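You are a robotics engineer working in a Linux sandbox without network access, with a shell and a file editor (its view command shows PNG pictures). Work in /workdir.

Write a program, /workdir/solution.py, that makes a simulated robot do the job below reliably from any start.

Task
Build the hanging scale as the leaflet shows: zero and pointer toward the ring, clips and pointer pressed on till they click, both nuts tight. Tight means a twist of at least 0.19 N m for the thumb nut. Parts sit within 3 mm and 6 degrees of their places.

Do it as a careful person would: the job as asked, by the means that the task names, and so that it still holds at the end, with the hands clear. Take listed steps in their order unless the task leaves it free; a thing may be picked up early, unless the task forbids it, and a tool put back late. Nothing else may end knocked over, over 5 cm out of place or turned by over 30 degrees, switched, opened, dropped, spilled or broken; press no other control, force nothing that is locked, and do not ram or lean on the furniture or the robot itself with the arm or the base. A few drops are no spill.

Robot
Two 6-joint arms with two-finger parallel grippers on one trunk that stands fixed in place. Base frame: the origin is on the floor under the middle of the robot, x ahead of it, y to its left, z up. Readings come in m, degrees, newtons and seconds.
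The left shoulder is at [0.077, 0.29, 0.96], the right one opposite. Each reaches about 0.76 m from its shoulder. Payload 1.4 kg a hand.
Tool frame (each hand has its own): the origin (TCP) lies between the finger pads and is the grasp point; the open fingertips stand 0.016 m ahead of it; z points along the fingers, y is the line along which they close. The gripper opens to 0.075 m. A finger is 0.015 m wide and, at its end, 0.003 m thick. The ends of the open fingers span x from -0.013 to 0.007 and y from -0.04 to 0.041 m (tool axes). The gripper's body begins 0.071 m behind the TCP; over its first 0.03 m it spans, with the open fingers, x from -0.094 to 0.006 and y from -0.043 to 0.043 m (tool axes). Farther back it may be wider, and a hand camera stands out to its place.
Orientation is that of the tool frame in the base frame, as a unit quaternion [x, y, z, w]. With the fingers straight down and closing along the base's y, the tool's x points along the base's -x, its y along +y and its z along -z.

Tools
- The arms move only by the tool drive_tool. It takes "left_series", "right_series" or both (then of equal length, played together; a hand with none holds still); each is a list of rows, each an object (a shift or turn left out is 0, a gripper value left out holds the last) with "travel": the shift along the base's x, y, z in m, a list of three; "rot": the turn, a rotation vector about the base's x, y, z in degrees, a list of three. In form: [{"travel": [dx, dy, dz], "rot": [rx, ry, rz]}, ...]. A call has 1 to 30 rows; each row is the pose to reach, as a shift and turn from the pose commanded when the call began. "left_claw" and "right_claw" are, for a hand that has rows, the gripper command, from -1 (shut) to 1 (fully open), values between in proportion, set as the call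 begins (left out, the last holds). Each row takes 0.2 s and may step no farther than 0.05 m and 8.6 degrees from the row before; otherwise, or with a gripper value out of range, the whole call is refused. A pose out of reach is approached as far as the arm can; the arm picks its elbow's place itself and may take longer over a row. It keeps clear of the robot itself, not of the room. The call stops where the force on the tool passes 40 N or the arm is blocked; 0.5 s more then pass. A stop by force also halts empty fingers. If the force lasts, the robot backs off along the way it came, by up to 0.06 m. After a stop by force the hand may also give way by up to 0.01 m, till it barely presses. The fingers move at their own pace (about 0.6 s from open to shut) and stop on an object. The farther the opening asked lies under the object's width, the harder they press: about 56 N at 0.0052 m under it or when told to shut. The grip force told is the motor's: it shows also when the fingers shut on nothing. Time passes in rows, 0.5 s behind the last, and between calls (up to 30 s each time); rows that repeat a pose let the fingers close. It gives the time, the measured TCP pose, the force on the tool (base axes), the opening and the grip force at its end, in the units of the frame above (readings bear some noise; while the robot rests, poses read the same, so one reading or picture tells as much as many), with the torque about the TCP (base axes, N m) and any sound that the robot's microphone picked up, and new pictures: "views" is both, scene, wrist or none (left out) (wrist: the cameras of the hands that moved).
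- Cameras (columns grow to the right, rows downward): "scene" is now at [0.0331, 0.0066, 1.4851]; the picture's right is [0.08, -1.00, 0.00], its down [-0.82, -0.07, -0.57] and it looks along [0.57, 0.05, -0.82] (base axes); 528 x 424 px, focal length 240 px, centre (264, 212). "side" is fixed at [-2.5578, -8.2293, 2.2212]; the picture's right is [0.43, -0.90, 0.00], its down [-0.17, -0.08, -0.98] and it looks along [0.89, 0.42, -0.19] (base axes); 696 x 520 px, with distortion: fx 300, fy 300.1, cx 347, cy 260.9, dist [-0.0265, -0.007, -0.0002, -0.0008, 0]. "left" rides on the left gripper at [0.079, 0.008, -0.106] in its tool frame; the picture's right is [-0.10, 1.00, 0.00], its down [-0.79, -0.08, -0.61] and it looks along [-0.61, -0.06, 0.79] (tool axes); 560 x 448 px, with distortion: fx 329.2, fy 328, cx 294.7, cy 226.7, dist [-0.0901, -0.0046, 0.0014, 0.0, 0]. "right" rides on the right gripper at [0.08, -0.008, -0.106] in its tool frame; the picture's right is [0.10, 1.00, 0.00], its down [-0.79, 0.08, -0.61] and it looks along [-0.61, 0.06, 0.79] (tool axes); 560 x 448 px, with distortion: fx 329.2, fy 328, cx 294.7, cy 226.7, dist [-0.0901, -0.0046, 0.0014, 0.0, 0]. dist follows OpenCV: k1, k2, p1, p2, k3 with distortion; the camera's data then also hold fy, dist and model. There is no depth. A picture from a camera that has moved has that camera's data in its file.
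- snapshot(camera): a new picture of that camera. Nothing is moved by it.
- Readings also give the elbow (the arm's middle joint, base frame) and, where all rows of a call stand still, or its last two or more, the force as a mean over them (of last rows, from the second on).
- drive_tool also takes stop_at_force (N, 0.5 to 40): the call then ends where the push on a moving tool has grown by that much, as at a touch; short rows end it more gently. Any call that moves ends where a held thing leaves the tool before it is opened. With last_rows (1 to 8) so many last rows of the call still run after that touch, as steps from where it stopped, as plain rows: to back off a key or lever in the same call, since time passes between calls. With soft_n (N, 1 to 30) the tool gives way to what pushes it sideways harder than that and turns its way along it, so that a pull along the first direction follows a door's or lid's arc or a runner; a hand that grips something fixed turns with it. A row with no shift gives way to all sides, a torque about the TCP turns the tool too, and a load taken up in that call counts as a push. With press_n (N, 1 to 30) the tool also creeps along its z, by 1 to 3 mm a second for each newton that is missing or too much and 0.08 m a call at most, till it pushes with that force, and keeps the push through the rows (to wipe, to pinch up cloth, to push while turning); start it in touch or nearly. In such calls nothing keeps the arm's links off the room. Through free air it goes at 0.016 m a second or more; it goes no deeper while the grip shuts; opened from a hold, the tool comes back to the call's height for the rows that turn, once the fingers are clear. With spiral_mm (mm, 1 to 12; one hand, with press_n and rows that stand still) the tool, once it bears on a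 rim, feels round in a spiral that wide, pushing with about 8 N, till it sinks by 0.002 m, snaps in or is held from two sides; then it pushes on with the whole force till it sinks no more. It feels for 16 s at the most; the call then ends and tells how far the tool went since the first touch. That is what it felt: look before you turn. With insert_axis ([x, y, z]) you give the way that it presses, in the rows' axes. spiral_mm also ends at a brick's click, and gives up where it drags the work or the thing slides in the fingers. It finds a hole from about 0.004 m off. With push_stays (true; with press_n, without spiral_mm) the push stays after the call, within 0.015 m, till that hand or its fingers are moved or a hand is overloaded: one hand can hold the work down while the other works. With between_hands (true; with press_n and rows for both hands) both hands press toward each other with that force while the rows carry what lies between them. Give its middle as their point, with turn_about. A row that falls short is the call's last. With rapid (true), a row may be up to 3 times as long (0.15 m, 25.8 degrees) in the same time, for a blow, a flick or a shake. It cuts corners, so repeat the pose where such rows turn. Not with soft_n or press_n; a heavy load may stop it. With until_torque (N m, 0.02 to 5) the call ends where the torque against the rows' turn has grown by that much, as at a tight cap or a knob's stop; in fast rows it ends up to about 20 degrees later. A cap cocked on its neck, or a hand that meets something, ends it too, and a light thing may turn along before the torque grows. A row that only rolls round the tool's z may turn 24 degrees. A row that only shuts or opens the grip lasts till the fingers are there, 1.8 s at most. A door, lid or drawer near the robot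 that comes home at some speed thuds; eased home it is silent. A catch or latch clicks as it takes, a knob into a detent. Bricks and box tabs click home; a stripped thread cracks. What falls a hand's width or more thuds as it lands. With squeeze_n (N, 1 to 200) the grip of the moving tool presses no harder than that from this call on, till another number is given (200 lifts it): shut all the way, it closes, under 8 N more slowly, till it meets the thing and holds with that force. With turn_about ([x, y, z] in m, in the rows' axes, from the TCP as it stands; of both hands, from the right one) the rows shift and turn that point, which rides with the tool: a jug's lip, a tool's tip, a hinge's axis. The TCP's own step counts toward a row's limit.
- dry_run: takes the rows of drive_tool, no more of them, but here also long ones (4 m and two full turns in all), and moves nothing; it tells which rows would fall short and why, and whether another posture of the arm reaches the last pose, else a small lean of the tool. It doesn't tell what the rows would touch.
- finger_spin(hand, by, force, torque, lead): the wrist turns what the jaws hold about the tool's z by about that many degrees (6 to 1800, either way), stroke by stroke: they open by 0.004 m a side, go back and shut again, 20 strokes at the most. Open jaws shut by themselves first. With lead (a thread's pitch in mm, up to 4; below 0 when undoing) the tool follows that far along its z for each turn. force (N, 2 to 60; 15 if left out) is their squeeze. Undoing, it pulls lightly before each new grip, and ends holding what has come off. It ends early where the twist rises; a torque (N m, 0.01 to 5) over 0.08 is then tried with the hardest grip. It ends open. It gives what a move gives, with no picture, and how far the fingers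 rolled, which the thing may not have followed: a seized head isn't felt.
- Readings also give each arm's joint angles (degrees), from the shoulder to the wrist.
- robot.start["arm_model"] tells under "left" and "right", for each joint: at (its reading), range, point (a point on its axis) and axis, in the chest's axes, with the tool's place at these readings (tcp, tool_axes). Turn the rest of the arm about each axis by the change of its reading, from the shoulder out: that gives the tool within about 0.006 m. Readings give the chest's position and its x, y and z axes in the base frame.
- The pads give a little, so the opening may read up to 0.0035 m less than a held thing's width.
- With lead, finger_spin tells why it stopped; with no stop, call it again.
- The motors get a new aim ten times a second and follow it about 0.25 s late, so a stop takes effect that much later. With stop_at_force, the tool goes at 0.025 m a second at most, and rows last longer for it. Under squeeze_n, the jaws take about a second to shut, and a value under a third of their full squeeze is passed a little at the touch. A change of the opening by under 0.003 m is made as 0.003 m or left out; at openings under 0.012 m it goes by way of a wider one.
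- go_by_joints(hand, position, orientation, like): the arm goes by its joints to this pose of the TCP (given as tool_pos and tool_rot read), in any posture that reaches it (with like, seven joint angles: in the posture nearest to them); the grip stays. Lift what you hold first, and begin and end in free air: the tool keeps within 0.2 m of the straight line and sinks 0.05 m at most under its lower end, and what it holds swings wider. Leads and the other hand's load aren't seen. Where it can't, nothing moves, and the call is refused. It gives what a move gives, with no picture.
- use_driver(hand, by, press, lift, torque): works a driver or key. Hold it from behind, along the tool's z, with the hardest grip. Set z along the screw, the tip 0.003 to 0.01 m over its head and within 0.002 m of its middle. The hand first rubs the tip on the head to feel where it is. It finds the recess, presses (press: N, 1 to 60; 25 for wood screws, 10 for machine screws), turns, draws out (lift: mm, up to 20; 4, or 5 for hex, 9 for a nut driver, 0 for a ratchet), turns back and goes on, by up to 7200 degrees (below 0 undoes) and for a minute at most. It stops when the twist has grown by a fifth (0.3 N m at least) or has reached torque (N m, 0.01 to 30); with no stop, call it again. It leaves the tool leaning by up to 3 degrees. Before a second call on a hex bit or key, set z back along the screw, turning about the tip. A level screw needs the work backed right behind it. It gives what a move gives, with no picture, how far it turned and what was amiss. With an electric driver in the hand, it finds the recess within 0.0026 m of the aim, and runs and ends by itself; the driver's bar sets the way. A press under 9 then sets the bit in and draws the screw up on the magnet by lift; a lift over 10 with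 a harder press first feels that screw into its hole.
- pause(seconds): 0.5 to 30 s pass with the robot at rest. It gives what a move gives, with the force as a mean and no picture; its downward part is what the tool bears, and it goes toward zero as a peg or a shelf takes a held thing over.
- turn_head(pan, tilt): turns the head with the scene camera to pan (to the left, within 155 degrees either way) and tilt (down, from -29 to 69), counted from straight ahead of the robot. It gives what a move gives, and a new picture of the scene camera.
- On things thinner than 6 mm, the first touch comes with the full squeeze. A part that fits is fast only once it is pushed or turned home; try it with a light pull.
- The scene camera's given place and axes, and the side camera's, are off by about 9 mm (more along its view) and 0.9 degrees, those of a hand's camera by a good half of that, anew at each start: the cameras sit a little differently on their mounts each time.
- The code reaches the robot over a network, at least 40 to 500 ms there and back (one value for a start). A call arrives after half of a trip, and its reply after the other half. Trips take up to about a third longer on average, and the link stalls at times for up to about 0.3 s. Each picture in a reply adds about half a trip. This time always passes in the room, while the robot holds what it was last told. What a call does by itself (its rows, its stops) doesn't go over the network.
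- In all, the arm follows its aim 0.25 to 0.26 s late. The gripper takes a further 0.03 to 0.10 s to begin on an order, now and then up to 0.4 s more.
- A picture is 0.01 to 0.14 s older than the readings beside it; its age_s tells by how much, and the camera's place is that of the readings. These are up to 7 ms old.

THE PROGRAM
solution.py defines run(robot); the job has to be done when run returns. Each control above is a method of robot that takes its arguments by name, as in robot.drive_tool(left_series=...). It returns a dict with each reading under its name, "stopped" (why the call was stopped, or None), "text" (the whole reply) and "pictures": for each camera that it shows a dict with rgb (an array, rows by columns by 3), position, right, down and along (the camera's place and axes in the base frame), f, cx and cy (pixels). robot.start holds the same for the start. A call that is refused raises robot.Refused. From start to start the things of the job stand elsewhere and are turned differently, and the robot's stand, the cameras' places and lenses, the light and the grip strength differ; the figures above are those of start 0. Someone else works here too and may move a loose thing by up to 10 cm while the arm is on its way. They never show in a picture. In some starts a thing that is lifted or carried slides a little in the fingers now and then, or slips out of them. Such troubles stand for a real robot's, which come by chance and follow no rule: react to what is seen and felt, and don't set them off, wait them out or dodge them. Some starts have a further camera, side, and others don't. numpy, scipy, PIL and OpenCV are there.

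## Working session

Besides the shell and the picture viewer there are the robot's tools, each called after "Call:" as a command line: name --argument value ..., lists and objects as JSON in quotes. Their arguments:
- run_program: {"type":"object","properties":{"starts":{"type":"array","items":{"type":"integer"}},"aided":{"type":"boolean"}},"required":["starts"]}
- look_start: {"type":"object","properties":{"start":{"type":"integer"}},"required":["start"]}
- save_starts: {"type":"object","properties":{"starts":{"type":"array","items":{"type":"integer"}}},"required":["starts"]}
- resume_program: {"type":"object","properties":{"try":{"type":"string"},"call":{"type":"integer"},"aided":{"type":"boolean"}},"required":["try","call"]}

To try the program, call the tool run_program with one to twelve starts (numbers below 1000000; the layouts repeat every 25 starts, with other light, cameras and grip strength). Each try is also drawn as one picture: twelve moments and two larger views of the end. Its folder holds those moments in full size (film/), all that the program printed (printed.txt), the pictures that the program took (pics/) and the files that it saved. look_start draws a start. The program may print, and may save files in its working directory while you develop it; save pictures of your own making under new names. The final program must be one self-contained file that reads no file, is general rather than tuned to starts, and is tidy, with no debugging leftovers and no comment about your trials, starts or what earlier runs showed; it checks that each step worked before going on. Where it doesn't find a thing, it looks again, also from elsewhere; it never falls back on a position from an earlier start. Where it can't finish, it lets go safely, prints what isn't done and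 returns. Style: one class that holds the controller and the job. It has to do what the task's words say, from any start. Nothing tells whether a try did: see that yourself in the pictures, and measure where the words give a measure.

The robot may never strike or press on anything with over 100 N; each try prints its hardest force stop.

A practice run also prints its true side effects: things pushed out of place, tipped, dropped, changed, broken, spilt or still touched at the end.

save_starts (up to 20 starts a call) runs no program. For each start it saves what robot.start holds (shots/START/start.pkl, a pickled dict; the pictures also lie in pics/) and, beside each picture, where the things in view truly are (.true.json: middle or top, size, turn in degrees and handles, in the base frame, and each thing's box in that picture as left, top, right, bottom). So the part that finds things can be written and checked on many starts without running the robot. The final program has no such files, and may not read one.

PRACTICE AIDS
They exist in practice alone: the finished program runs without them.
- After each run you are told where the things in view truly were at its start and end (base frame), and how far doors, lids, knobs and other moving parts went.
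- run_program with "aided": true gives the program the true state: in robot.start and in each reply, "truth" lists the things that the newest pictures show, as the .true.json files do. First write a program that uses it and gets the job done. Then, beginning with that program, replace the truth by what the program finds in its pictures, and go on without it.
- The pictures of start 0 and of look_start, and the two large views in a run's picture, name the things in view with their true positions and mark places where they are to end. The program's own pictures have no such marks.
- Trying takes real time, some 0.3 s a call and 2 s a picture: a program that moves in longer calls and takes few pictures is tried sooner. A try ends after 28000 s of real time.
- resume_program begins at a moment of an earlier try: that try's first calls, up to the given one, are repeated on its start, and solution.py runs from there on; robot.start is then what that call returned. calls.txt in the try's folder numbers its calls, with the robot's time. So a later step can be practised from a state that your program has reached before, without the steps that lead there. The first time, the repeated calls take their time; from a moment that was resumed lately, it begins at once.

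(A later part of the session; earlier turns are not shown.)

Call:
run_program --starts '[175,176,178,179,182,183,185,186,192,194,197,199]' --aided true

```text
start 175: the program ran to its end; ended at 2335 s after 1202 calls; force stops 1, the hardest at 40 N; side effects: none; picture: runs/066_start175/film.png
truly, at the start (base frame, m): ring hanger middle [0.416, -0.203, 0.748], turned 169.0 degrees; hook bar middle [0.584, -0.107, 0.748], turned -85.0 degrees; coil spring middle [0.441, 0.048, 0.746], turned -1.0 degrees; coil spring middle [0.728, 0.085, 0.746], turned 120.0 degrees; brass pinion middle [0.47, 0.295, 0.778], turned -90.0 degrees; bearing bridge middle [0.456, 0.444, 0.76], turned -92.0 degrees; scale dial middle [0.685, -0.309, 0.745], turned 174.0 degrees; glazed cover middle [0.717, 0.446, 0.755], turned 55.0 degrees; scale pointer middle [0.468, -0.356, 0.746], turned -115.0 degrees; push clip middle [0.358, 0.332, 0.746], turned -82.0 degrees; thumb nut middle [0.372, 0.186, 0.753], turned 129.0 degrees; thumb nut middle [0.392, 0.029, 0.753], turned 124.0 degrees; scale case middle [0.575, 0.1, 0.791], turned -90.0 degrees
truly, at the end (base frame, m): ring hanger middle [0.482, -0.11, 0.752], turned -125.0 degrees; hook bar middle [0.358, -0.022, 0.752], turned -126.0 degrees; scale dial middle [0.407, -0.056, 0.787], turned -126.0 degrees; glazed cover middle [0.407, -0.058, 0.801], turned -125.0 degrees; scale pointer middle [0.425, -0.07, 0.803], turned -126.0 degrees; thumb nut middle [0.346, -0.143, 0.812], turned -139.0 degrees; thumb nut middle [0.469, 0.029, 0.812], turned 13.0 degrees
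330 views, clock 2335 calls 1202 cpu 155 MB 233

start 176: the program ran to its end; ended at 2008 s after 1252 calls; force stops 0; side effects: none; picture: runs/066_start176/film.png
truly, at the start (base frame, m): ring hanger middle [0.38, -0.341, 0.748], turned 132.0 degrees; hook bar middle [0.61, -0.223, 0.748], turned 91.0 degrees; coil spring middle [0.504, -0.358, 0.746], turned 180.0 degrees; coil spring middle [0.409, -0.163, 0.746], turned -175.0 degrees; brass pinion middle [0.47, 0.145, 0.778], turned -90.0 degrees; bearing bridge middle [0.47, 0.292, 0.76], turned -90.0 degrees; scale dial middle [0.635, -0.494, 0.745], turned -101.0 degrees; glazed cover middle [0.686, 0.278, 0.755], turned 88.0 degrees; scale pointer middle [0.703, -0.332, 0.746], turned -81.0 degrees; push clip middle [0.473, 0.478, 0.746], turned 177.0 degrees; thumb nut middle [0.429, 0.287, 0.761], turned -95.0 degrees; push clip middle [0.447, 0.033, 0.746], turned 124.0 degrees; thumb nut middle [0.371, 0.15, 0.753], turned 180.0 degrees; scale case middle [0.575, -0.05, 0.791], turned -90.0 degrees
truly, at the end (base frame, m): ring hanger middle [0.445, -0.062, 0.752], turned -156.0 degrees; hook bar middle [0.384, 0.079, 0.752], turned -156.0 degrees; scale dial middle [0.408, 0.024, 0.787], turned -157.0 degrees; glazed cover middle [0.408, 0.023, 0.801], turned 23.0 degrees; scale pointer middle [0.417, 0.003, 0.803], turned -156.0 degrees; thumb nut middle [0.505, 0.065, 0.812], turned -108.0 degrees; thumb nut middle [0.311, -0.019, 0.812], turned -36.0 degrees
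340 views, clock 2008 calls 1252 cpu 178 MB 231

start 178: the program ran to its end; ended at 2172 s after 1340 calls; force stops 0; side effects: none; picture: runs/066_start178/film.png
truly, at the start (base frame, m): ring hanger middle [0.482, -0.264, 0.748], turned 27.0 degrees; hook bar middle [0.753, -0.203, 0.748], turned -83.0 degrees; coil spring middle [0.465, 0.113, 0.746], turned -82.0 degrees; coil spring middle [0.453, -0.414, 0.746], turned 11.0 degrees; brass pinion middle [0.52, 0.195, 0.778], turned -90.0 degrees; bearing bridge middle [0.5, 0.339, 0.757], turned -75.0 degrees; scale dial middle [0.72, -0.37, 0.745], turned -96.0 degrees; glazed cover middle [0.705, 0.351, 0.755], turned 98.0 degrees; scale pointer middle [0.577, -0.473, 0.746], turned -40.0 degrees; push clip middle [0.429, 0.247, 0.746], turned 103.0 degrees; thumb nut middle [0.419, 0.356, 0.753], turned -55.0 degrees; push clip middle [0.446, 0.188, 0.754], turned 46.0 degrees; thumb nut middle [0.485, 0.507, 0.753], turned -104.0 degrees
truly, at the end (base frame, m): ring hanger middle [0.495, -0.019, 0.752], turned -35.0 degrees; hook bar middle [0.407, -0.145, 0.752], turned -35.0 degrees; scale dial middle [0.441, -0.095, 0.787], turned -33.0 degrees; glazed cover middle [0.442, -0.096, 0.801], turned 145.0 degrees; scale pointer middle [0.455, -0.077, 0.803], turned -35.0 degrees; thumb nut middle [0.355, -0.035, 0.812], turned 43.0 degrees; thumb nut middle [0.529, -0.156, 0.812], turned 101.0 degrees; scale case middle [0.442, -0.095, 0.773], turned -35.0 degrees
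361 views, clock 2172 calls 1340 cpu 202 MB 212

start 179: the program ran to its end; ended at 1824 s after 991 calls; force stops 0; side effects: none; picture: runs/066_start179/film.png
truly, at the start (base frame, m): ring hanger middle [0.418, -0.323, 0.748], turned -2.0 degrees; hook bar middle [0.71, -0.263, 0.748], turned -9.0 degrees; coil spring middle [0.404, -0.101, 0.746], turned -51.0 degrees; coil spring middle [0.429, -0.173, 0.746], turned -83.0 degrees; brass pinion middle [0.47, 0.195, 0.778], turned -90.0 degrees; bearing bridge middle [0.451, 0.287, 0.759], turned -91.0 degrees; scale dial middle [0.656, -0.489, 0.745], turned -146.0 degrees; glazed cover middle [0.739, 0.328, 0.755], turned 81.0 degrees; scale pointer middle [0.434, -0.474, 0.746], turned -3.0 degrees; push clip middle [0.456, 0.018, 0.746], turned -31.0 degrees; thumb nut middle [0.408, 0.066, 0.753], turned -104.0 degrees; thumb nut middle [0.411, 0.006, 0.753], turned -111.0 degrees; scale case middle [0.575, 0.0, 0.791], turned -90.0 degrees
truly, at the end (base frame, m): ring hanger middle [0.475, -0.228, 0.752], turned -44.0 degrees; hook bar middle [0.368, -0.338, 0.752], turned -44.0 degrees; brass pinion middle [0.41, -0.295, 0.774], turned -148.0 degrees; scale dial middle [0.409, -0.295, 0.787], turned -44.0 degrees; glazed cover middle [0.41, -0.296, 0.801], turned -45.0 degrees; scale pointer middle [0.426, -0.279, 0.803], turned -45.0 degrees; thumb nut middle [0.335, -0.22, 0.812], turned -57.0 degrees; thumb nut middle [0.486, -0.369, 0.812], turned -164.0 degrees; scale case middle [0.41, -0.295, 0.773], turned -45.0 degrees
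280 views, clock 1824 calls 991 cpu 140 MB 215

start 182: the program ran to its end; ended at 1917 s after 981 calls; force stops 0; side effects: none; picture: runs/066_start182/film.png
truly, at the start (base frame, m): ring hanger middle [0.508, -0.322, 0.748], turned -4.0 degrees; hook bar middle [0.677, -0.221, 0.748], turned -97.0 degrees; coil spring middle [0.462, -0.171, 0.746], turned 39.0 degrees; coil spring middle [0.451, -0.03, 0.746], turned 155.0 degrees; brass pinion middle [0.52, 0.195, 0.778], turned -90.0 degrees; bearing bridge middle [0.52, 0.342, 0.76], turned -90.0 degrees; scale dial middle [0.726, -0.42, 0.745], turned -158.0 degrees; glazed cover middle [0.753, 0.272, 0.755], turned -106.0 degrees; scale pointer middle [0.593, -0.447, 0.746], turned 178.0 degrees; push clip middle [0.503, 0.107, 0.746], turned 79.0 degrees; thumb nut middle [0.416, 0.373, 0.753], turned 52.0 degrees; push clip middle [0.571, 0.222, 0.746], turned 143.0 degrees; thumb nut middle [0.507, 0.453, 0.753], turned -1.0 degrees
truly, at the end (base frame, m): ring hanger middle [0.562, -0.276, 0.752], turned -104.0 degrees; hook bar middle [0.413, -0.237, 0.752], turned -104.0 degrees; coil spring middle [0.467, -0.287, 0.753], turned -105.0 degrees; coil spring middle [0.481, -0.221, 0.753], turned 75.0 degrees; brass pinion middle [0.472, -0.253, 0.774], turned 30.0 degrees; bearing bridge middle [0.472, -0.253, 0.765], turned 75.0 degrees; scale dial middle [0.471, -0.253, 0.787], turned -105.0 degrees; glazed cover middle [0.669, 0.326, 0.755], turned -151.0 degrees; scale pointer middle [0.493, -0.258, 0.803], turned -105.0 degrees; thumb nut middle [0.416, 0.373, 0.753], turned 52.0 degrees; thumb nut middle [0.507, 0.453, 0.753], turned -1.0 degrees; scale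 case middle [0.472, -0.253, 0.773], turned -105.0 degrees
279 views, clock 1917 calls 981 cpu 262 MB 207

start 183: the program ran to its end; ended at 1983 s after 1183 calls; force stops 0; side effects: none; picture: runs/066_start183/film.png
truly, at the start (base frame, m): ring hanger middle [0.47, -0.484, 0.748], turned -102.0 degrees; hook bar middle [0.637, -0.154, 0.748], turned -95.0 degrees; coil spring middle [0.464, -0.037, 0.746], turned 0.0 degrees; coil spring middle [0.47, -0.166, 0.746], turned -128.0 degrees; brass pinion middle [0.47, 0.245, 0.778], turned -90.0 degrees; bearing bridge middle [0.47, 0.392, 0.76], turned -90.0 degrees; scale dial middle [0.703, -0.355, 0.745], turned 143.0 degrees; glazed cover middle [0.745, 0.416, 0.755], turned -63.0 degrees; scale pointer middle [0.44, -0.353, 0.746], turned 125.0 degrees; push clip middle [0.47, 0.524, 0.746], turned -151.0 degrees; thumb nut middle [0.423, 0.216, 0.761], turned -106.0 degrees; push clip middle [0.422, 0.273, 0.754], turned -132.0 degrees; thumb nut middle [0.418, 0.412, 0.761], turned 151.0 degrees; scale case middle [0.575, 0.05, 0.791], turned -90.0 degrees
truly, at the end (base frame, m): ring hanger middle [0.443, -0.066, 0.752], turned -154.0 degrees; hook bar middle [0.376, 0.072, 0.752], turned -154.0 degrees; scale dial middle [0.402, 0.017, 0.787], turned -154.0 degrees; glazed cover middle [0.402, 0.017, 0.801], turned 26.0 degrees; scale pointer middle [0.412, -0.002, 0.803], turned -154.0 degrees; thumb nut middle [0.307, -0.029, 0.812], turned 57.0 degrees; thumb nut middle [0.498, 0.064, 0.812], turned -166.0 degrees
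323 views, clock 1983 calls 1183 cpu 160 MB 222

start 185: the program ran to its end; ended at 1706 s after 992 calls; force stops 0; side effects: none; picture: runs/066_start185/film.png
truly, at the start (base frame, m): ring hanger middle [0.48, -0.23, 0.748], turned -168.0 degrees; hook bar middle [0.618, -0.1, 0.748], turned -88.0 degrees; coil spring middle [0.429, -0.101, 0.746], turned -71.0 degrees; coil spring middle [0.443, 0.012, 0.746], turned 22.0 degrees; brass pinion middle [0.47, 0.295, 0.778], turned -90.0 degrees; bearing bridge middle [0.461, 0.386, 0.759], turned -85.0 degrees; scale dial middle [0.766, -0.333, 0.745], turned -18.0 degrees; glazed cover middle [0.689, 0.475, 0.755], turned -49.0 degrees; scale pointer middle [0.428, -0.372, 0.746], turned 173.0 degrees; push clip middle [0.408, 0.148, 0.746], turned -44.0 degrees; thumb nut middle [0.424, 0.196, 0.753], turned 159.0 degrees; push clip middle [0.402, 0.241, 0.746], turned -144.0 degrees; thumb nut middle [0.352, 0.317, 0.753], turned 150.0 degrees; scale case middle [0.575, 0.1, 0.791], turned -90.0 degrees
truly, at the end (base frame, m): hook bar middle [0.347, 0.029, 0.752], turned -123.0 degrees; scale dial middle [0.398, -0.004, 0.787], turned -124.0 degrees; glazed cover middle [0.398, -0.004, 0.801], turned -124.0 degrees; scale pointer middle [0.416, -0.016, 0.803], turned -123.0 degrees; thumb nut middle [0.456, 0.084, 0.812], turned 174.0 degrees; thumb nut middle [0.339, -0.093, 0.812], turned -2.0 degrees
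293 views, clock 1706 calls 992 cpu 173 MB 251

start 186: the program ran to its end; ended at 1928 s after 1128 calls; force stops 0; side effects: none; picture: runs/066_start186/film.png
truly, at the start (base frame, m): ring hanger middle [0.402, -0.275, 0.748], turned 110.0 degrees; hook bar middle [0.567, -0.281, 0.748], turned -106.0 degrees; coil spring middle [0.401, -0.175, 0.746], turned -100.0 degrees; coil spring middle [0.435, -0.046, 0.746], turned -31.0 degrees; brass pinion middle [0.47, 0.145, 0.778], turned -90.0 degrees; bearing bridge middle [0.45, 0.243, 0.759], turned -95.0 degrees; scale dial middle [0.619, -0.462, 0.745], turned 19.0 degrees; glazed cover middle [0.693, 0.238, 0.755], turned -81.0 degrees; scale pointer middle [0.423, -0.523, 0.746], turned 45.0 degrees; push clip middle [0.555, 0.133, 0.746], turned 95.0 degrees; thumb nut middle [0.359, 0.002, 0.753], turned -63.0 degrees; push clip middle [0.446, 0.029, 0.746], turned -180.0 degrees; thumb nut middle [0.362, -0.111, 0.753], turned 123.0 degrees; scale case middle [0.575, -0.05, 0.791], turned -90.0 degrees
truly, at the end (base frame, m): ring hanger middle [0.428, -0.068, 0.752], turned -156.0 degrees; hook bar middle [0.366, 0.072, 0.752], turned -156.0 degrees; scale dial middle [0.39, 0.017, 0.787], turned -156.0 degrees; glazed cover middle [0.391, 0.016, 0.801], turned 24.0 degrees; scale pointer middle [0.399, -0.003, 0.803], turned -156.0 degrees; thumb nut middle [0.487, 0.06, 0.812], turned 161.0 degrees; thumb nut middle [0.293, -0.027, 0.812], turned -3.0 degrees
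310 views, clock 1928 calls 1128 cpu 131 MB 219

start 192: the program ran to its end; ended at 2018 s after 1353 calls; force stops 0; side effects: none; picture: runs/066_start192/film.png
truly, at the start (base frame, m): ring hanger middle [0.409, -0.204, 0.748], turned 131.0 degrees; hook bar middle [0.576, -0.144, 0.748], turned -77.0 degrees; coil spring middle [0.44, -0.021, 0.746], turned 108.0 degrees; coil spring middle [0.455, 0.105, 0.746], turned -138.0 degrees; brass pinion middle [0.47, 0.295, 0.778], turned -90.0 degrees; bearing bridge middle [0.468, 0.44, 0.76], turned -91.0 degrees; scale dial middle [0.64, -0.345, 0.745], turned 121.0 degrees; glazed cover middle [0.672, 0.464, 0.755], turned -176.0 degrees; scale pointer middle [0.502, -0.283, 0.746], turned -5.0 degrees; push clip middle [0.428, 0.393, 0.754], turned -13.0 degrees; push clip middle [0.353, 0.383, 0.746], turned -123.0 degrees; thumb nut middle [0.417, 0.35, 0.764], turned -90.0 degrees; scale case middle [0.575, 0.1, 0.791], turned -90.0 degrees
truly, at the end (base frame, m): hook bar middle [0.331, -0.016, 0.752], turned -108.0 degrees; scale dial middle [0.389, -0.034, 0.787], turned -109.0 degrees; glazed cover middle [0.39, -0.034, 0.801], turned 72.0 degrees; scale pointer middle [0.41, -0.042, 0.803], turned -109.0 degrees; thumb nut middle [0.356, -0.135, 0.812], turned 54.0 degrees; thumb nut middle [0.422, 0.066, 0.812], turned -152.0 degrees
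384 views, clock 2018 calls 1353 cpu 187 MB 250

start 194: the program ran to its end; ended at 2091 s after 1130 calls; force stops 0; side effects: none; picture: runs/066_start194/film.png
truly, at the start (base frame, m): ring hanger middle [0.469, -0.278, 0.748], turned -33.0 degrees; hook bar middle [0.707, -0.191, 0.748], turned 1.0 degrees; coil spring middle [0.55, -0.144, 0.746], turned -71.0 degrees; coil spring middle [0.45, 0.136, 0.746], turned 175.0 degrees; brass pinion middle [0.52, 0.245, 0.778], turned -90.0 degrees; bearing bridge middle [0.52, 0.392, 0.76], turned -90.0 degrees; scale dial middle [0.658, -0.425, 0.745], turned 118.0 degrees; glazed cover middle [0.795, 0.398, 0.755], turned 55.0 degrees; scale pointer middle [0.469, -0.464, 0.746], turned 57.0 degrees; push clip middle [0.43, 0.324, 0.746], turned -14.0 degrees; thumb nut middle [0.501, 0.108, 0.753], turned -146.0 degrees; push clip middle [0.593, 0.468, 0.746], turned 152.0 degrees; thumb nut middle [0.468, 0.444, 0.761], turned -152.0 degrees
truly, at the end (base frame, m): ring hanger middle [0.53, -0.267, 0.752], turned -81.0 degrees; hook bar middle [0.378, -0.293, 0.752], turned -80.0 degrees; scale dial middle [0.439, -0.282, 0.787], turned -81.0 degrees; glazed cover middle [0.439, -0.281, 0.801], turned -80.0 degrees; scale pointer middle [0.46, -0.278, 0.803], turned -79.0 degrees; thumb nut middle [0.457, -0.386, 0.812], turned -137.0 degrees; thumb nut middle [0.42, -0.178, 0.812], turned -48.0 degrees; scale case middle [0.438, -0.282, 0.773], turned -80.0 degrees
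310 views, clock 2091 calls 1130 cpu 145 MB 207

start 197: the program ran to its end; ended at 2613 s after 1465 calls; force stops 0; side effects: none; picture: runs/066_start197/film.png
truly, at the start (base frame, m): ring hanger middle [0.417, -0.38, 0.748], turned 133.0 degrees; hook bar middle [0.726, 0.162, 0.748], turned 175.0 degrees; coil spring middle [0.407, 0.199, 0.746], turned 146.0 degrees; coil spring middle [0.414, -0.094, 0.746], turned -3.0 degrees; brass pinion middle [0.47, 0.345, 0.778], turned -90.0 degrees; bearing bridge middle [0.462, 0.493, 0.76], turned -94.0 degrees; scale dial middle [0.689, -0.324, 0.745], turned -99.0 degrees; glazed cover middle [0.649, 0.516, 0.755], turned 108.0 degrees; scale pointer middle [0.735, -0.094, 0.746], turned -67.0 degrees; thumb nut middle [0.432, 0.035, 0.753], turned 140.0 degrees; push clip middle [0.734, 0.294, 0.746], turned -125.0 degrees; thumb nut middle [0.402, 0.585, 0.754], turned 97.0 degrees
truly, at the end (base frame, m): hook bar middle [0.351, 0.028, 0.752], turned -121.0 degrees; scale dial middle [0.404, -0.002, 0.788], turned -119.0 degrees; glazed cover middle [0.404, -0.001, 0.801], turned 61.0 degrees; scale pointer middle [0.423, -0.012, 0.803], turned -118.0 degrees; thumb nut middle [0.455, 0.091, 0.812], turned -164.0 degrees; thumb nut middle [0.353, -0.094, 0.812], turned -178.0 degrees
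405 views, clock 2613 calls 1465 cpu 273 MB 264

start 199: the program ran to its end; ended at 2023 s after 1085 calls; force stops 0; side effects: none; picture: runs/066_start199/film.png
truly, at the start (base frame, m): ring hanger middle [0.439, -0.273, 0.748], turned -155.0 degrees; hook bar middle [0.652, -0.137, 0.748], turned 101.0 degrees; coil spring middle [0.408, -0.091, 0.746], turned 147.0 degrees; coil spring middle [0.417, 0.14, 0.746], turned 90.0 degrees; brass pinion middle [0.47, 0.245, 0.778], turned -90.0 degrees; bearing bridge middle [0.421, 0.393, 0.751], turned -91.0 degrees; scale dial middle [0.696, -0.302, 0.745], turned -178.0 degrees; glazed cover middle [0.68, 0.4, 0.755], turned 27.0 degrees; scale pointer middle [0.547, -0.363, 0.746], turned 170.0 degrees; push clip middle [0.507, 0.552, 0.746], turned -141.0 degrees; thumb nut middle [0.363, 0.317, 0.753], turned 22.0 degrees; push clip middle [0.465, 0.53, 0.746], turned 168.0 degrees; thumb nut middle [0.438, 0.192, 0.753], turned 131.0 degrees; scale case middle [0.575, 0.05, 0.791], turned -90.0 degrees
truly, at the end (base frame, m): ring hanger middle [0.492, -0.127, 0.752], turned -107.0 degrees; hook bar middle [0.346, -0.081, 0.752], turned -107.0 degrees; brass pinion middle [0.404, -0.099, 0.774], turned -168.0 degrees; scale dial middle [0.405, -0.099, 0.787], turned -106.0 degrees; glazed cover middle [0.404, -0.098, 0.801], turned -107.0 degrees; scale pointer middle [0.425, -0.105, 0.803], turned -106.0 degrees; thumb nut middle [0.372, -0.2, 0.812], turned -153.0 degrees; thumb nut middle [0.436, 0.002, 0.812], turned -145.0 degrees; scale case middle [0.404, -0.099, 0.773], turned -107.0 degrees
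307 views, clock 2022 calls 1085 cpu 173 MB 216
```

```bash
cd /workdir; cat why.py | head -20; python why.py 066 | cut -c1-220
```

```text
import sys,glob,re
for d in sorted(glob.glob(f'/workdir/runs/{sys.argv[1]}*')):
    L=open(d+'/log.txt').read().split('\n'); print('==',d[-12:]); step=n=''
    for l in L:
        m=re.search(r'\[call (\d+)\]',l)
        if m: n=m[1]
        if l.startswith('> fit_part') or l.startswith('> move_case') or l.startswith('> tighten'): step=l.split('[')[0][2:].replace('fit_part ','')
        if l.startswith(('Trying','Stopped','While','The scale')) or 'STOP' in l and 'torque grew' not in l: print('  ',step,n,l.strip()[:110])
        if l.startswith('FINAL'):
            print('  ',' '.join(re.sub(r'\s+',' ',p) for p in l.split('|') if any(k in p for k in('dial','pointer','nut')) and 'n/a' not in p)[:170])
== 066_start175
   spring 0  277 STOP 331 drive_tool stopped in row 5 (right hand): it sank and bears again, or is held from two sides; the com
   spring 1  407 STOP 414 drive_tool stopped in row 10 (left hand): the force on the tool passed its limit at 40 N (the reading
   tighten 1  1065 The scale is built.
    dial [-0.8 -0.6 -0.5 -1. 0. ]   pointer [-0. 1.2 -1. -1. 0. ]   nut [-0. 1.5 -5.8 0. 0. ]   nut [-0.6 -0.6 -5.8 -0. 0. ]
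== 066_start176
   tighten 1  1121 The scale is built.
    dial [-0.4 -0.9 -0.5 0. 0. ]   pointer [-0.1 0.9 -1. 1. 0. ]   nut [ 0.3 -0.8 -5.8 0. 0. ]   nut [-0.3 0.8 -5.8 0. 0. ]
== 066_start178
   pointer 0  527 Trying again: the pointer does not click.
   pointer 0  633 Trying again: the pointer does not click.
   tighten 1  1032 The scale is built.
    dial [-0.8 -0.6 -0.5 2. 0. ]   pointer [ 0.3 1.2 -1. 0. 0. ]   nut [ 0.3 -0.8 -5.8 0. 0. ]   nut [ 0.3 -0.1 -5.8 0. 0. ]
== 066_start179
   tighten 1  862 The scale is built.
    dial [-0.7 -0.7 -0.5 1. 0. ]   pointer [ 0. 1.6 -1. 0. 0. ]   nut [-0.1 -0. -5.8 -0. 0. ]   nut [ 0.1 1.4 -5.8 -0. 0. ]
== 066_start182
   bridge 0  443 STOP 444 drive_tool stopped in row 10 (right hand): the held thing left the tool; the commanded pose is now th
   bridge 0  443 Trying again: the arm met something on its way, or lost its load.
   clip 1  572 Trying again: the clip has slipped.
   cover 0  975 Stopped, as the cover could not be picked up. Not fitted: cover, nut, nut
    dial [ 0.3 -1. -0.5 0. 0. ]   pointer [-0.6 0.6 -1. 0. 0. ]   nut [-484.2 -216.1 -64.8 0. 90. ]   nut [-696.2 -216.1 -64.8 0. 90. ]
== 066_start183
   tighten 1  1055 The scale is built.
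    dial [ 1.3 0.5 -0.5 0. 0. ]   pointer [ 0.7 0.9 -1. 0. 0. ]   nut [ 0.4 0.3 -5.8 -0. 0. ]   nut [ 0.9 0.2 -5.8 -0. 0. ]
== 066_start185
   tighten 1  869 The scale is built.
    dial [ 0. 0. -0.5 -1. 0. ]   pointer [ 0.3 0.6 -1. 0. 0. ]   nut [ 0.6 0.7 -5.8 -0. 0. ]   nut [ 0.8 -1. -5.8 0. 0. ]
== 066_start186
   tighten 1  995 The scale is built.
    dial [-0.4 -0.9 -0.5 0. 0. ]   pointer [-0.5 0. -1. 0. 0. ]   nut [-0.5 -0.7 -5.8 -0. 0. ]   nut [ 0.1 -0.2 -5.8 0. 0. ]
== 066_start192
   bridge 0  332 STOP 355 drive_tool stopped in row 5 (left hand): it sank and bears again, or is held from two sides; the comm
   bridge 0  332 Trying again: the case has moved.
   clip 0  451 STOP 531 drive_tool stopped in row 5 (left hand): it sank and bears again, or is held from two sides; the comm
   nut 1  936 Trying again: the nut does not go on.
   tighten 1  1229 The scale is built.
    dial [ 0. 0. -0.5 -1. 0. ]   pointer [ 0.8 1.4 -1. -1. 0. ]   nut [ 0.7 0.5 -5.8 -0. 0. ]   nut [ 0.3 -0.2 -5.8 0. 0. ]
== 066_start194
   tighten 1  999 The scale is built.
    dial [ 0.2 1. -0.5 -1. 0. ]   pointer [ 0.2 1.4 -1. 1. 0. ]   nut [ 0.5 0.3 -5.8 0. 0. ]   nut [-0.3 0.7 -5.8 -0. 0. ]
== 066_start197
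   spring 1  316 Trying again: the case has moved.
   tighten 1  1330 The scale is built.
    dial [0. 0. 0.5 0. 0. ]   pointer [-0.1 0.5 -1. 1. 0. ]   nut [-0.1 -0.5 -5.8 -0. 0. ]   nut [-0.8 -0. -5.8 -0. 0. ]
== 066_start199
   tighten 1  960 The scale is built.
    dial [-0.3 1. -0.5 1. 0. ]   pointer [-0. 0.8 -1. 1. 0. ]   nut [ 0.1 1.1 -5.8 -0. 0. ]   nut [-0.1 -1.1 -5.8 -0. 0. ]
```

```bash
cd /workdir && n=$(grep -n "> fit_part cover" runs/066_start182/log.txt | head -1 | cut -d: -f1); tail -n +$n runs/066_start182/log.txt | grep -v "^> route" | sed -E 's/\s+/ /g' | cut -c1-150 | head -90
```

```text
> fit_part cover 0 [call 687]
<route inf left 0 tilt 8 from [757.6 273. 740.6] h73.3 t0.1 to None cpu 0.0
<route inf left 0 tilt 8 from [757.6 273. 740.6] h73.3 t0.1 to None cpu 0.0
<route inf left 0 tilt 8 from [757.6 273. 740.6] h73.3 t0.1 to None cpu 0.0
> draw_near cover [call 687]
 see #690 l cover 0.75 541 [-2.1 1.7 -0.5 0.1 0.4 0.7]
 bear 695 [-2.5 3.1 -7. ] moved [ 2. -0.4 0. 0.1 -0.7 0.1] F [ 5.5 0.8 -2.4] heard: snap
> seek cover [call 696]
 see #698 l case 0.62 42 [-0.1 -0.1 0.1 0.1 -0.1 -1. ]
 see #698 l case 0.64 43 [ 0.2 0.2 -0.2 0.2 -0.3 0.6]
 see #698 l case 0.72 50 [-0. -0.6 0.9 0.1 -0. -5.3]
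 see #698 l case 0.43 27 [ 1.8 -0.6 0.4 0.1 -0. 9.3]
 see #698 l case 0.67 43 [ 1.1 -0.9 1. -0. 0.1 -8.4]
 see #698 l cover 0.0 0 [-202.8 -591.9 45.8 -0.3 0.2 -136.8]
 see #698 l cover 0.0 0 [-202.8 -591.9 45.8 -0.3 0.2 -124.8]
 see #698 l cover 0.0 0 [-202.8 -591.9 45.8 -0.3 0.1 -148.8]
add cover [680.2 346.1 752.4] h42.2 t0.0 #698
<route inf left 0 tilt 8 from [680.2 346.1 740.4] h42.2 t0.0 to None cpu 0.2
<route inf left 0 tilt 8 from [680.2 346.1 740.4] h42.2 t0.0 to None cpu 0.2
> draw_near cover [call 698]
 see #700 l cover 0.86 454 [-1.1 -1.3 0.3 0.2 0.3 0.3]
 bear 705 [-3.6 1.7 -7. ] moved [ 2.7 -1.5 -0.9 -0.4 -0.4 0.1] F [-4. -0.3 -0.3] heard: snap
> seek cover [call 707]
 see #709 l case 0.66 47 [ 0.6 0.2 -0.5 -0. 0. -0.2]
 see #709 l cover 0.0 0 [-194.7 -597. 45.6 -0.4 -0. -142.7]
 see #709 l cover 0.0 0 [-194.7 -597. 45.6 -0.4 0. -130.7]
 see #709 l cover 0.0 0 [-194.7 -597. 45.6 -0.4 -0.1 -154.7]
add cover [667.5 348.4 752.1] h37.7 t0.1 #709
<route inf left 0 tilt 8 from [667.5 348.4 740.5] h37.7 t0.1 to None cpu 0.2
<route inf left 0 tilt 8 from [667.5 348.4 740.5] h37.7 t0.1 to None cpu 0.2
> draw_near cover [call 709]
 see #711 l cover 0.85 648 [-1.4 -2.3 1. 0.3 0.6 0.1]
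 bear 715 [-0.2 4. -7. ] moved [-0.5 -0.2 -0. 0.2 0.4 -0.1] F [ 3. 1.3 -0.6] heard: snap
> seek cover [call 716]
 see #718 l case 0.7 56 [ 0.3 0.2 -0.2 -0. 0.1 0.4]
 see #718 l cover 0.0 0 [-198.9 -618.9 45.3 -0.4 0.1 -136.7]
 see #718 l cover 0.0 0 [-198.9 -618.9 45.3 -0.4 0.1 -124.7]
 see #718 l cover 0.0 0 [-198.9 -618.9 45.3 -0.5 -0. -148.7]
add cover [668.1 367.7 752.1] h32.3 t0.0 #718
<route inf left 0 tilt 8 from [668.1 367.7 740.4] h32.3 t0.0 to None cpu 0.2
<route inf left 0 tilt 8 from [668.1 367.7 740.4] h32.3 t0.0 to None cpu 0.2
> draw_near cover [call 718]
 see #720 l cover 0.9 463 [-1.6 1.2 1.8 0.3 0.7 0. ]
 bear 724 [-0.1 4. -7. ] moved [-1.8 0.9 -1.9 0.1 0.4 0.3] F [-3.5 -0.3 -0.7] heard: snap
> seek cover [call 725]
 see #727 l case 0.59 69 [-1.1 -0.2 -0.2 0.2 -0.3 0. ]
 see #727 l case 0.58 71 [-0.7 -0.4 -0.4 0.3 -0.4 4.1]
 see #727 l case 0.57 66 [-0.8 -0.6 -0.1 0.3 -0.3 -1.5]
 see #727 l case 0.61 75 [-0.4 -0.2 -0.7 0.3 -0.7 6.3]
 see #727 l case 0.51 56 [ 0.2 -0.5 -0.2 0.2 -0.4 -10.8]
 see #727 l cover 0.0 0 [-206.8 -635.4 45.2 0. 0.2 -132.6]
 see #727 l cover 0.0 0 [-206.8 -635.4 45.2 0.1 0.2 -120.6]
 see #727 l cover 0.0 0 [-206.8 -635.4 45.2 0. 0.2 -144.6]
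add cover [671.5 377.9 752.8] h28.6 t0.1 #727
<route inf left 0 tilt 8 from [671.5 377.9 740.5] h28.6 t0.1 to None cpu 0.2
<route inf left 0 tilt 8 from [671.5 377.9 740.5] h28.6 t0.1 to None cpu 0.2
> draw_near cover [call 727]
 see #730 l cover 0.89 608 [-1.9 -0.3 0.2 0.4 0.7 0.3]
 bear 733 [-1.1 -3.9 -7. ] moved [ 3.9 0.7 -0.6 0.2 -1.2 0.1] F [1.1 0.8 1.5] heard: snap
> seek cover [call 735]
 see #738 l case 0.68 49 [ 1.4 -0.4 0.3 -0. 0.1 0. ]
 see #738 l cover 0.0 0 [-191. -612.3 45.4 -0.2 0.2 -147.9]
 see #738 l cover 0.0 0 [-191. -612.3 45.4 -0.2 0.3 -135.9]
 see #738 l cover 0.0 0 [-191. -612.3 45.4 -0.2 0.2 -159.9]
add cover [669.2 359. 752.1] h33.8 t0.0 #738
<route inf left 0 tilt 8 from [669.2 359. 740.4] h33.8 t0.0 to None cpu 0.2
<route inf left 0 tilt 8 from [669.2 359. 740.4] h33.8 t0.0 to None cpu 0.2
> draw_near cover [call 738]
 see #740 l cover 0.91 513 [-0.9 1.4 2.8 0.5 1. -0. ]
 bear 744 [-0. 4. -7.] moved [ 0.9 -0.4 -2. -0. -0.1 0. ] F [-6.5 0.5 1.7] heard: snap
> seek cover [call 746]
 see #748 l case 0.56 70 [-1.5 0.2 -0.4 0.1 -0.2 -0.2]
 see #748 l case 0.6 81 [-1.5 0.4 -0.6 0.1 -0.2 3.7]
 see #748 l case 0.47 62 [-1.4 0.1 -0.5 0. -0.1 -4.7]
 see #748 l case 0.65 86 [-1.3 0.6 -1.3 0.1 -0.5 6.7]
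 see #748 l case 0.53 65 [ -1.2 0.1 -0.5 0.1 -0.2 -11.4]
 see #748 l cover 0.0 0 [-206.5 -636.5 44.1 0.5 0.1 -129.8]
 see #748 l cover 0.23 4 [-205.9 -636. 42.8 2.2 -0.8 -117.8]
 see #748 l cover 0.0 0 [-206.5 -636.5 44.1 0.5 0.1 -141.8]
add cover [673.7 385. 752.5] h30.3 t0.0 #748
<route inf left 0 tilt 8 from [673.7 385. 740.4] h30.3 t0.0 to None cpu 0.2
<route inf left 0 tilt 8 from [673.7 385. 740.4] h30.3 t0.0 to None cpu 0.2
> draw_near cover [call 748]
 see #750 l cover 0.89 453 [-1.6 2.9 1. 0.2 0.5 0.2]
 bear 753 [-0.2 4. -7. ] moved [ 0.6 1.9 -1.2 0.7 0.5 0.1] F [-0.4 0. 1. ] heard: snap
> seek cover [call 754]
 see #756 l case 0.5 210 [ 0.5 0.3 -1.3 0.2 0.5 -1.5]
 see #756 l case 0.58 245 [ 1.4 3.4 -1.5 -1. 0.3 -2.2]
 see #756 l case 0.53 221 [ 1.1 3.7 -1.6 -1.5 0.1 -0.1]
 see #756 l case 0.57 242 [ 1.9 3.4 -1.9 -1.3 0.3 -2.7]
```

```bash
cd /workdir && cat src/p6.py
```

```text
    # ------------------------------------------------------------ planning

    def room(self, kind, tools, H, spare):
        """The cost of the gripper's nearness to things, for tool poses (rows) of each grasp (columns); nan: not asked for."""
        cost, widths = np.full(tools.shape[:2], np.inf), self.grasps[kind]['width']
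        tight, loose = cv2.dilate(H, disc(1)), cv2.dilate(H, disc(4))
        for width in np.unique(widths):
            points, asked = gripper_points(max(width + spare, 13 * MM)), np.isfinite(tools[..., 0, 0]) & (widths == width)
            asked[asked] = clearance(tight, tools[asked], points) > 0
            margin = clearance(loose, tools[asked], points - np.outer(points[:, 2] < -0.03, (0, 0, -0.006)))
            cost[asked] = 1.5 * (margin < 0)
        return cost

    def handling(self, kind, poses, H):
        """The cost of taking or leaving a part in these poses, by pose, hand and grasp."""
        tools = poses[:, None] @ self.grasps[kind]['tool']
        cost = np.stack([np.maximum(self.strain(hand, tools), self.strain(hand, raised(tools, 0.02))) for hand in HANDS], 1)
        cost += (np.maximum(slant(tools, GAZE) - 55, 0)[:, None] / 20) ** 2 + self.grasps[kind]['cost'] / 2
        tools[np.isinf(cost).all(1) | (tools[..., 2, 2] > -0.5)] = np.nan
        cost += (np.abs(poses[:, None, None, 1, 3]) - 0.45).clip(0) / 0.1
        cost += 4 * ~self.top[square(np.nan_to_num(tools[:, None, :, :2, 3]))] * (kind != 'case')
        return cost + self.room(kind, tools, H, SPARE)[:, None]

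    def seat_room(self, kind, seat):
        """The cost, apart from the arms, of each grasp for fitting a part; by its alike poses in the case."""
        place, before = frame((0.5, 0, 0)), ORDER[:[k for k, _ in ORDER].index(kind) + (kind in ('spring', 'clip', 'nut'))]
        H = height_map([(SHAPES['case'], place)] + [(SHAPES[k], place @ SEATS[k][i]) for k, i in before if (k, i) != (kind, seat)], 0)
        poses = alike(kind, SEATS[kind][seat])
        tools = poses[:, None] @ self.grasps[kind]['tool']
        tilt = slant(tools, UP)
        glancing = np.maximum(slant(tools, GAZE) - (62 if kind == 'cover' else 37), 0)
        if kind == 'nut':
            glancing += np.maximum(slant(tools, GAZE) - 14, 0) / 2
        cost = (glancing / 8) ** 2 + (tilt / (15 if kind in CLICKING else 25)) ** 2 + self.grasps[kind]['cost'] / 2
        tools[tilt > 40] = np.nan
        return poses, cost + self.room(kind, place @ tools, H, 6 * MM)

    def seating(self, kind, seat, cases):
        """The cost of fitting a part, by the case's pose, the part's alike pose, hand and grasp."""
        if (kind, seat) not in self.seats:
            self.seats[kind, seat] = self.seat_room(kind, seat)
        poses, fixed = self.seats[kind, seat]
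        i, g = np.nonzero(np.isfinite(fixed))
        tools, cost = cases[:, None] @ (poses[i] @ self.grasps[kind]['tool'][g]), np.full((len(cases), len(poses), 2, fixed.shape[1]), np.inf, np.float32)
        for k, hand in enumerate(HANDS):
            cost[:, i, k, g] = fixed[i, g] + 3.5 * self.strain(hand, raised(tools, 0.025))
        return cost

    def spinning(self, index, cases):
        """The cost of turning a nut on its stud, by the case's pose, hand, length of stroke and first pose."""
        strain = np.stack([self.strain(hand, cases[:, None] @ SEATS['nut'][index] @ SPINS) for hand in HANDS], 1)
        brink = 2.0 * np.isinf(strain)
        return np.stack([np.mean([np.roll(strain, -k, 2) for k in range(n + 1)], 0) + 16 / n - 1
                         + np.roll(brink, 1, 2) + np.roll(brink, -n - 1, 2) for n in STROKES], 2)

    def resting(self, thing):
        """A thing's pose, raised if it was seen sunk in what it lies on. A round part is laid exactly on that."""
        kind, T = thing['kind'], thing['T']
        if kind not in ROUND:
            points = carry(T, FLESH[kind][FLESH[kind][:, 2] < MM]) if kind == 'bridge' else carry(T, POINTS[kind])
            sunk = np.median(self.ground()[cells(points[:, :2])] - points[:, 2]) * (kind == 'bridge')
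            return raised(T, max(0, self.bench - points[:, 2].min(), sunk * (sunk < 10 * MM)))
        T = tilted(kind, T, min(ROUND[kind], key=lambda rest: abs(rest - np.arccos(T[2, 2].clip(-1, 1)) / DEG)))
        sunk = np.median(self.ground()[cells(footprint(kind, T))]) - carry(T, POINTS[kind])[:, 2].min()
        return raised(T, sunk) if -7 * MM < sunk < 12 * MM else thing['T']

    def inward(self):
        """For each square of the chart, how far it lies from the bench's edge."""
        return cv2.distanceTransform(np.uint8(self.top), cv2.DIST_L2, 3) * 4 * CELL

    def reaches(self, xy):
        return np.array([length(xy - self.root[hand][:2]) for hand in HANDS])

    def facing(self, hand, point):
        """The turn from straight ahead to where a point lies for an arm."""
        return turn('z', np.degrees(np.arctan2(*(point - self.root[hand])[1::-1])))

    def free_places(self, kind, rest, H):
        """Poses in which a part can be put down on the bench with room around it: some for each hand, some for both."""
        wide, inward = kind in HANDLES, self.inward()
        bare = np.uint8((self.bare | wide & (inward < 0.02)) & (H[cells(CHART)] < self.bench + MM))
        room = cv2.distanceTransform(bare, cv2.DIST_L2, 3) * 4 * CELL
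        grid = CHART[::2, ::4][(inward[::2, ::4] > (0.055 if wide else 0.045)) & (self.reaches(CHART[::2, ::4]).min(0) < 0.58)]
        i, j = square(grid[:, None] + footprint(kind, rest))
        free = (room[i, j].min(1) > 0.014) & (self.top[i, j].mean(1) > 0.72 if wide else inward[i, j].min(1) > 0.02)
        merit, picked = np.minimum(room[i, j].min(1), 0.05) - 0.3 * (np.abs(grid[:, 1]) - 0.45).clip(0), np.zeros((0, 2))
        for most, reach in zip((4, 9, 14), (self.reaches(grid).max(0), *self.reaches(grid))):
            for xy in grid[free][np.argsort((0.3 * np.abs(reach - 0.39) - merit)[free])]:
                if len(picked) < most and (length(picked - xy) > 0.055).all():
                    picked = np.vstack([picked, xy])
        return frame(np.c_[picked, np.full(len(picked), self.bench)]) @ rest

    def stopovers(self, kind, H):
        """Poses on the bench where a part can change hands or grasps: each as its alike poses, and their handling costs."""
        H, stops = cv2.dilate(np.maximum(H, height_map([(SITE, self.site)] + self.kept, 0)), disc(2)), []
        for rest in rests(kind, 30):
            poses = np.array([alike(kind, T) for T in self.free_places(kind, rest, H)])
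            if len(poses):
                cost = self.handling(kind, poses.reshape(-1, 4, 4), H)
                stops += zip(poses, np.float32(cost).reshape(*poses.shape[:2], *cost.shape[1:]))
        return stops

    def route(self, thing, final, direct=True, without=()):
        """The first move of the best way to the final costs (by hand and grasp): its cost, hand, grasp, and the part's
        pose before and after; the last is None if the move is the final one."""
        kind, H = thing['kind'], self.terrain([thing, *without])
        poses = alike(kind, self.resting(thing))
        first, via, straight = self.handling(kind, poses, H) + thing['misses'], final + np.inf, final + (0 if direct else np.inf)
        if kind != 'case' and (first + straight).min() > first.min() + final.min() + STOPOVER:
            stops = self.stopovers(kind, H)
            through = np.array([cost.min(0) for _, cost in stops]).reshape(-1, *final.shape) + thing['misses'] / 2
            for _ in range(3 if kind in ROUND else 2):
                rest = (through + np.minimum(final, via)).min((1, 2)) + STOPOVER
                via = (through + rest[:, None, None]).min(0, initial=np.inf)
        total = first + np.minimum(straight, via)
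        i, hand, grasp = np.unravel_index(total.argmin(), total.shape)
        goal = None
        if via[hand, grasp] < straight[hand, grasp]:
            goals, costs = stops[(through[:, hand, grasp] + rest).argmin()]
            goal = goals[costs[:, hand, grasp].argmin()]
        return total.min(), HANDS[hand], grasp, poses[i], goal

    def in_the_way(self, thing, spots):
        """Whether a loose part lies too near to the scale, for each of some poses of the case."""
        x, y = np.abs((inv(spots) @ np.pad(footprint(thing['kind'], thing['T']), ((0, 0), (0, 2)), constant_values=1).T)[:, :2]).swapaxes(0, 1)
        return ((np.hypot(x, y) < 0.108) | (x < 0.03) & (y < 0.152) | (y < 0.032) & (x < 0.138)).any(1)

    def work_spot(self, steps):
        """The pose of the case on the bench that suits these steps best."""
        loose = self.loose()
        H = self.terrain(loose + [self.case])
        grid = CHART[::2, ::4][self.inward()[::2, ::4] > 0.06]
        grid = grid[(self.reaches(grid).min(0) < 0.52) & (self.reaches(grid).max(0) < 0.7)]
        grid = grid[self.level() | (length(grid - self.case['T'][:2, 3]) > 0.19)]
        spots = (frame(np.c_[grid, np.full(len(grid), self.bench)])[:, None] @ turn('z', np.arange(0, 360, 15))).reshape(-1, 4, 4)
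        shape = np.vstack([POINTS['case']] + [carry(SEATS[kind][0], POINTS[kind]) for kind in ('hook bar', 'hanger')])
        spots = spots[clearance(cv2.dilate(H, disc(7)), spots, shape[length(shape[:, :2]) > 0.084] + 0.5 * MM * UP) > 0]
        cost = (0.085 - self.inward()[square(spots[:, :2, 3])]).clip(0) / 0.012
        cost += CLEARING * sum(self.in_the_way(thing, spots) for thing in loose)
        for kind, seat in steps:
            takes = [self.handling(kind, alike(kind, self.resting(t)), H).min(0) for t in loose if t['kind'] == kind]
            take = takes[seat % len(takes)]
            take = np.minimum(take - min(take.min(), 99), STOPOVER + 2)
            for n in range(0, len(spots), 100):
                some = spots[n:n + 100]
                cost[n:n + 100] += np.minimum((self.seating(kind, seat, some) + take).min((1, 2, 3)), 99)
                if kind == 'nut':
                    stud = (some @ SEATS[kind][seat])[:, :2, 3]
                    overhang = cv2.distanceTransform(np.uint8(~self.top), cv2.DIST_L2, 3)[square(stud)] * 4 * CELL
                    cost[n:n + 100] += np.minimum(self.spinning(seat, some).min((1, 2, 3)), 30) + overhang / 0.02
        best = np.argsort(cost)[:400]
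        cost = cost[best] + (self.handling('case', self.resting(self.case)[None], H) + self.handling('case', spots[best], H)).min((1, 2))
        for (kind, seat), push in product(steps, turn('z', [0, 90, 180, 270])[:, :3, 0] * 0.01):  # the case may get pushed a little
            if kind == 'nut':
                cost += 2 * np.isinf(self.spinning(seat, frame(push) @ spots[best]).min((1, 2, 3)))
        if not np.isfinite(cost.min(initial=np.inf)):
            raise RuntimeError('there is no place to work at')
        return spots[best[cost.argmin()]]

    def nips(self, thing, most):
        """Ways to close the fingers round a small part however it lies: cost, hand, tool pose and opening.

        One fingertip may be higher than the other by at most that share of the part's height."""
        kind, T, H, ground = thing['kind'], self.resting(thing), self.terrain([thing]), self.ground()
        centre, tall, tight, loose = middle(kind, T), np.ptp(carry(T, POINTS[kind])[:, 2]), cv2.dilate(H, disc(1)), cv2.dilate(H, disc(4))
        for hand, short in product(HANDS, (0, 0.15, 0.3, 0.45) if kind == 'nut' else (0, 0.15)):
            tools = self.facing(hand, centre) @ PRODS
            line = unit(tools[:, :3, 1] * (1, 1, 0))
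            span, along = line @ (carry(T, POINTS[kind]) - centre).T, np.abs(line @ T[:3, 2])
            tools[:, :3, 3] = centre + line * (span.max(1) + span.min(1))[:, None] / 2 - tools[:, :3, :3] @ (TIP + (short * tall - 3 * MM) * UP)
            openings = np.ptp(span, axis=1) + SPARE
            aslant = np.abs(tools[:, 2, 1]) * (openings - 7 * MM) / tall
            cost = 3 * np.maximum(self.strain(hand, tools), self.strain(hand, raised(tools, 0.025))) + (slant(tools, UP) / 45) ** 2
            cost += np.where(aslant < most, 12 * aslant ** 2, np.inf) + 30 * short ** 2 + 12 * along * (1 - along)
            for k in np.argsort(cost)[:min(np.isfinite(cost).sum(), 150)]:
                points = gripper_points(openings[k], 6)
                tool = raised(tools[k:k + 1], max(MM - clearance(ground, tools[k:k + 1], points[points[:, 2] > 0])[0], 0))
                if clearance(tight, tool, points)[0] > 0:
                    yield cost[k] + 1.5 * (clearance(loose, tool, points)[0] < 0), hand, tool[0], openings[k]

    def landing(self, thing, hand, tool, opening):
        """A pose, at the same slant as this one, in which the tool can set a nipped part down in easy reach; or None."""
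        kind, T = thing['kind'], self.resting(thing)
        H = cv2.dilate(np.maximum(self.terrain([thing]), height_map([(SITE, self.site)] + self.kept, 0)), disc(6))
        rest = frame(-np.r_[middle(kind, T)[:2], carry(T, POINTS[kind])[:, 2].min()]) @ T
        places = self.free_places(kind, rest, H) @ inv(rest)
        tools = (places[:, None] @ turn('z', np.arange(0, 360, 15)) @ rest @ inv(T) @ tool).reshape(-1, 4, 4)
        cost = self.strain(hand, tools) + 20 * np.abs(self.reaches(tools[:, :2, 3]).min(0) - 0.4)
        cost[clearance(H, tools, gripper_points(opening)) < 0] = np.inf
        return tools[cost.argmin()] if np.isfinite(cost).any() else None

    def rakes(self, thing):
        """Ways to pull a small part in under fingers that slant over it, as drags() gives them. One that rolls follows half the way."""
        kind, T, H, points = thing['kind'], self.resting(thing), cv2.dilate(self.terrain([thing]), disc(1)), gripper_points(0, 2)
        own, top = height_map([(SHAPES[kind], T)], self.bench), carry(T, POINTS[kind])
        top, centre = top[top[:, 2] > top[:, 2].max() - 2.5 * MM], middle(kind, T)
        for hand, beyond in product(HANDS, (12 * MM, 8 * MM, 4 * MM)):
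            tools = self.facing(hand, centre) @ PRODS
            tools = tools[(slant(tools, UP) > 45) & (np.abs(tools[:, 2, :2]).min(1) < 0.25)]
            ways = unit(tools[:, :3, 2] * (1, 1, 0))
            far = top.mean(0) + ways * ((ways @ (top - top.mean(0)).T).max(1, keepdims=True) + beyond)
            tools[:, :3, 3] = far - tools[:, :3, :3] @ (TIP - (3 * MM, 0, 0))
            tools = raised(tools, -clearance(own, tools, points))
            cost = 3 * self.strain(hand, tools) + 10 * np.abs(tools[:, 2, :2]).min(1) - beyond / (2 * MM) + 8
            for k in np.nonzero(np.isfinite(cost))[0]:
                rolls = length(np.cross(T[:3, 2] * (1, 1, 0), ways[k])) > 0.7
                for way in (2 * beyond + 6 * MM,) if rolls else (0.02, 0.035, 0.05):
                    path, after = frame(np.outer(np.linspace(0, -way, 8), ways[k])) @ tools[k], frame(-ways[k] * way / (1 + rolls)) @ T
                    if clearance(H, path, points).min() > 0 and (H[cells(footprint(kind, after))] < own.max() - 0.01).all():
                        yield hand, path[0], path[-1], after, cost[k]

    def drags(self, thing):
        """Ways to draw a part along under a fingertip: hand, the tool's first and last pose, the part's pose after, cost.

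        A bridge that leans on something is drawn off it."""
        kind, T = thing['kind'], self.resting(thing)
        H, slope, leaning = cv2.dilate(self.terrain([thing]), disc(3)), unit(T[:3, 2] * (1, 1, 0) + 1e-9), kind == 'bridge' and T[2, 2] < 0.95
        if leaning:
            T = frame((*middle(kind, T)[:2], carry(T, POINTS[kind])[:, 2].min())) @ turn('z', heading(T))
        own = height_map([(SHAPES[kind][:1 if kind == 'spring' else None], T)], self.bench)
        wide, points = cv2.dilate(H, disc(5)), gripper_points(0)
        wide += np.where(wide > self.bench + MM, 8 * MM, 2 * MM)
        tips, body, margin = points[points[:, 2] > 0.011], points[points[:, 2] < -0.053], 0.03 if kind in ROUND else 0.05

        def risk(tools):
            return np.where(clearance(H, tools, points) > 0, 4.0 * (clearance(wide, tools, body) < 0), np.inf)

        def crowded(pose):
            return (H[cells(footprint(kind, pose))] > carry(T, POINTS[kind])[:, 2].min() + 3 * MM).mean()

        handles = carry(T, EYES if kind == 'spring' else np.unique([p[:3] for p in PINCHES[kind] + HANDLES.get(kind, [])], axis=0) * MM)
        handles[:, 2] = np.maximum(cv2.dilate(own, disc(3)), self.ground() + 1.5 * MM)[cells(handles[:, :2])]
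        for hand in HANDS:
            for handle in handles[length(handles - self.root[hand]) < 0.8]:
                tools, way = self.facing(hand, handle) @ PRODS, heading(self.facing(hand, handle))
                lows = tips @ np.swapaxes(tools[:, :3, :3], 1, 2)
                low = lows[..., 2] < lows[..., 2].min(1, keepdims=True) + MM
                tools[:, :3, 3] = handle - (lows * low[..., None]).sum(1) / low.sum(1)[:, None]
                cost = self.strain(hand, tools) + (slant(tools, UP) / 45) ** 2 + 5 * sum(length(p - handle) < 0.025 for p in thing['drawn'])
                tools, cost = tools[np.isfinite(cost)], cost[np.isfinite(cost)]
                near = np.where(clearance(own, tools, points) > -1.5 * MM, risk(tools), np.inf)
                order = np.argsort(cost + near)[:min(np.isfinite(near).sum(), 12)]
                tools, cost, near = tools[order], cost[order], near[order]
                for angle in np.radians(way + 180 + np.arange(-90, 91, 22.5)) if len(tools) else ():
                    step, after, at, worst = 0.015 * np.array([np.cos(angle), np.sin(angle), 0]), T, handle, near
                    if leaning and step @ slope > 0.013:
                        yield hand, tools[0], frame(step) @ tools[0], frame(step) @ T, cost[0] + near[0]
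                    for n in () if leaning else range(1, 11):
                        after, at, ends = trailed(kind, after, at, step), at + step, frame(n * step) @ tools
                        worst = np.where(np.isfinite(self.strain(hand, ends)), np.maximum(worst, risk(ends)), np.inf)
                        if np.isinf(worst).all() or crowded(after) > crowded(T) * (n < 3) or not self.on_bench(middle(kind, after), margin):
                            break
                        if n % 2 == 0 and not crowded(after):
                            k = (cost + worst).argmin()
                            yield hand, tools[k], ends[k], after, cost[k] + worst[k] + 0.1 * n

    def remoteness(self, H):
        """For each square of the chart, how far a part has to be drawn from there, round obstacles, to be in easy reach."""
        steps = np.where(cv2.dilate(H[cells(CHART)], disc(6)) > self.bench + 3 * MM, 4, 1) * 4 * CELL
        far = np.where(self.reaches(CHART).min(0) < 0.56, 0, 9.0)
        for _ in range(80):
            far = np.minimum(far, np.minimum(cv2.erode(far, disc(1)) + steps, cv2.erode(far, np.ones((3, 3))) + 1.4 * steps))
        return far
```

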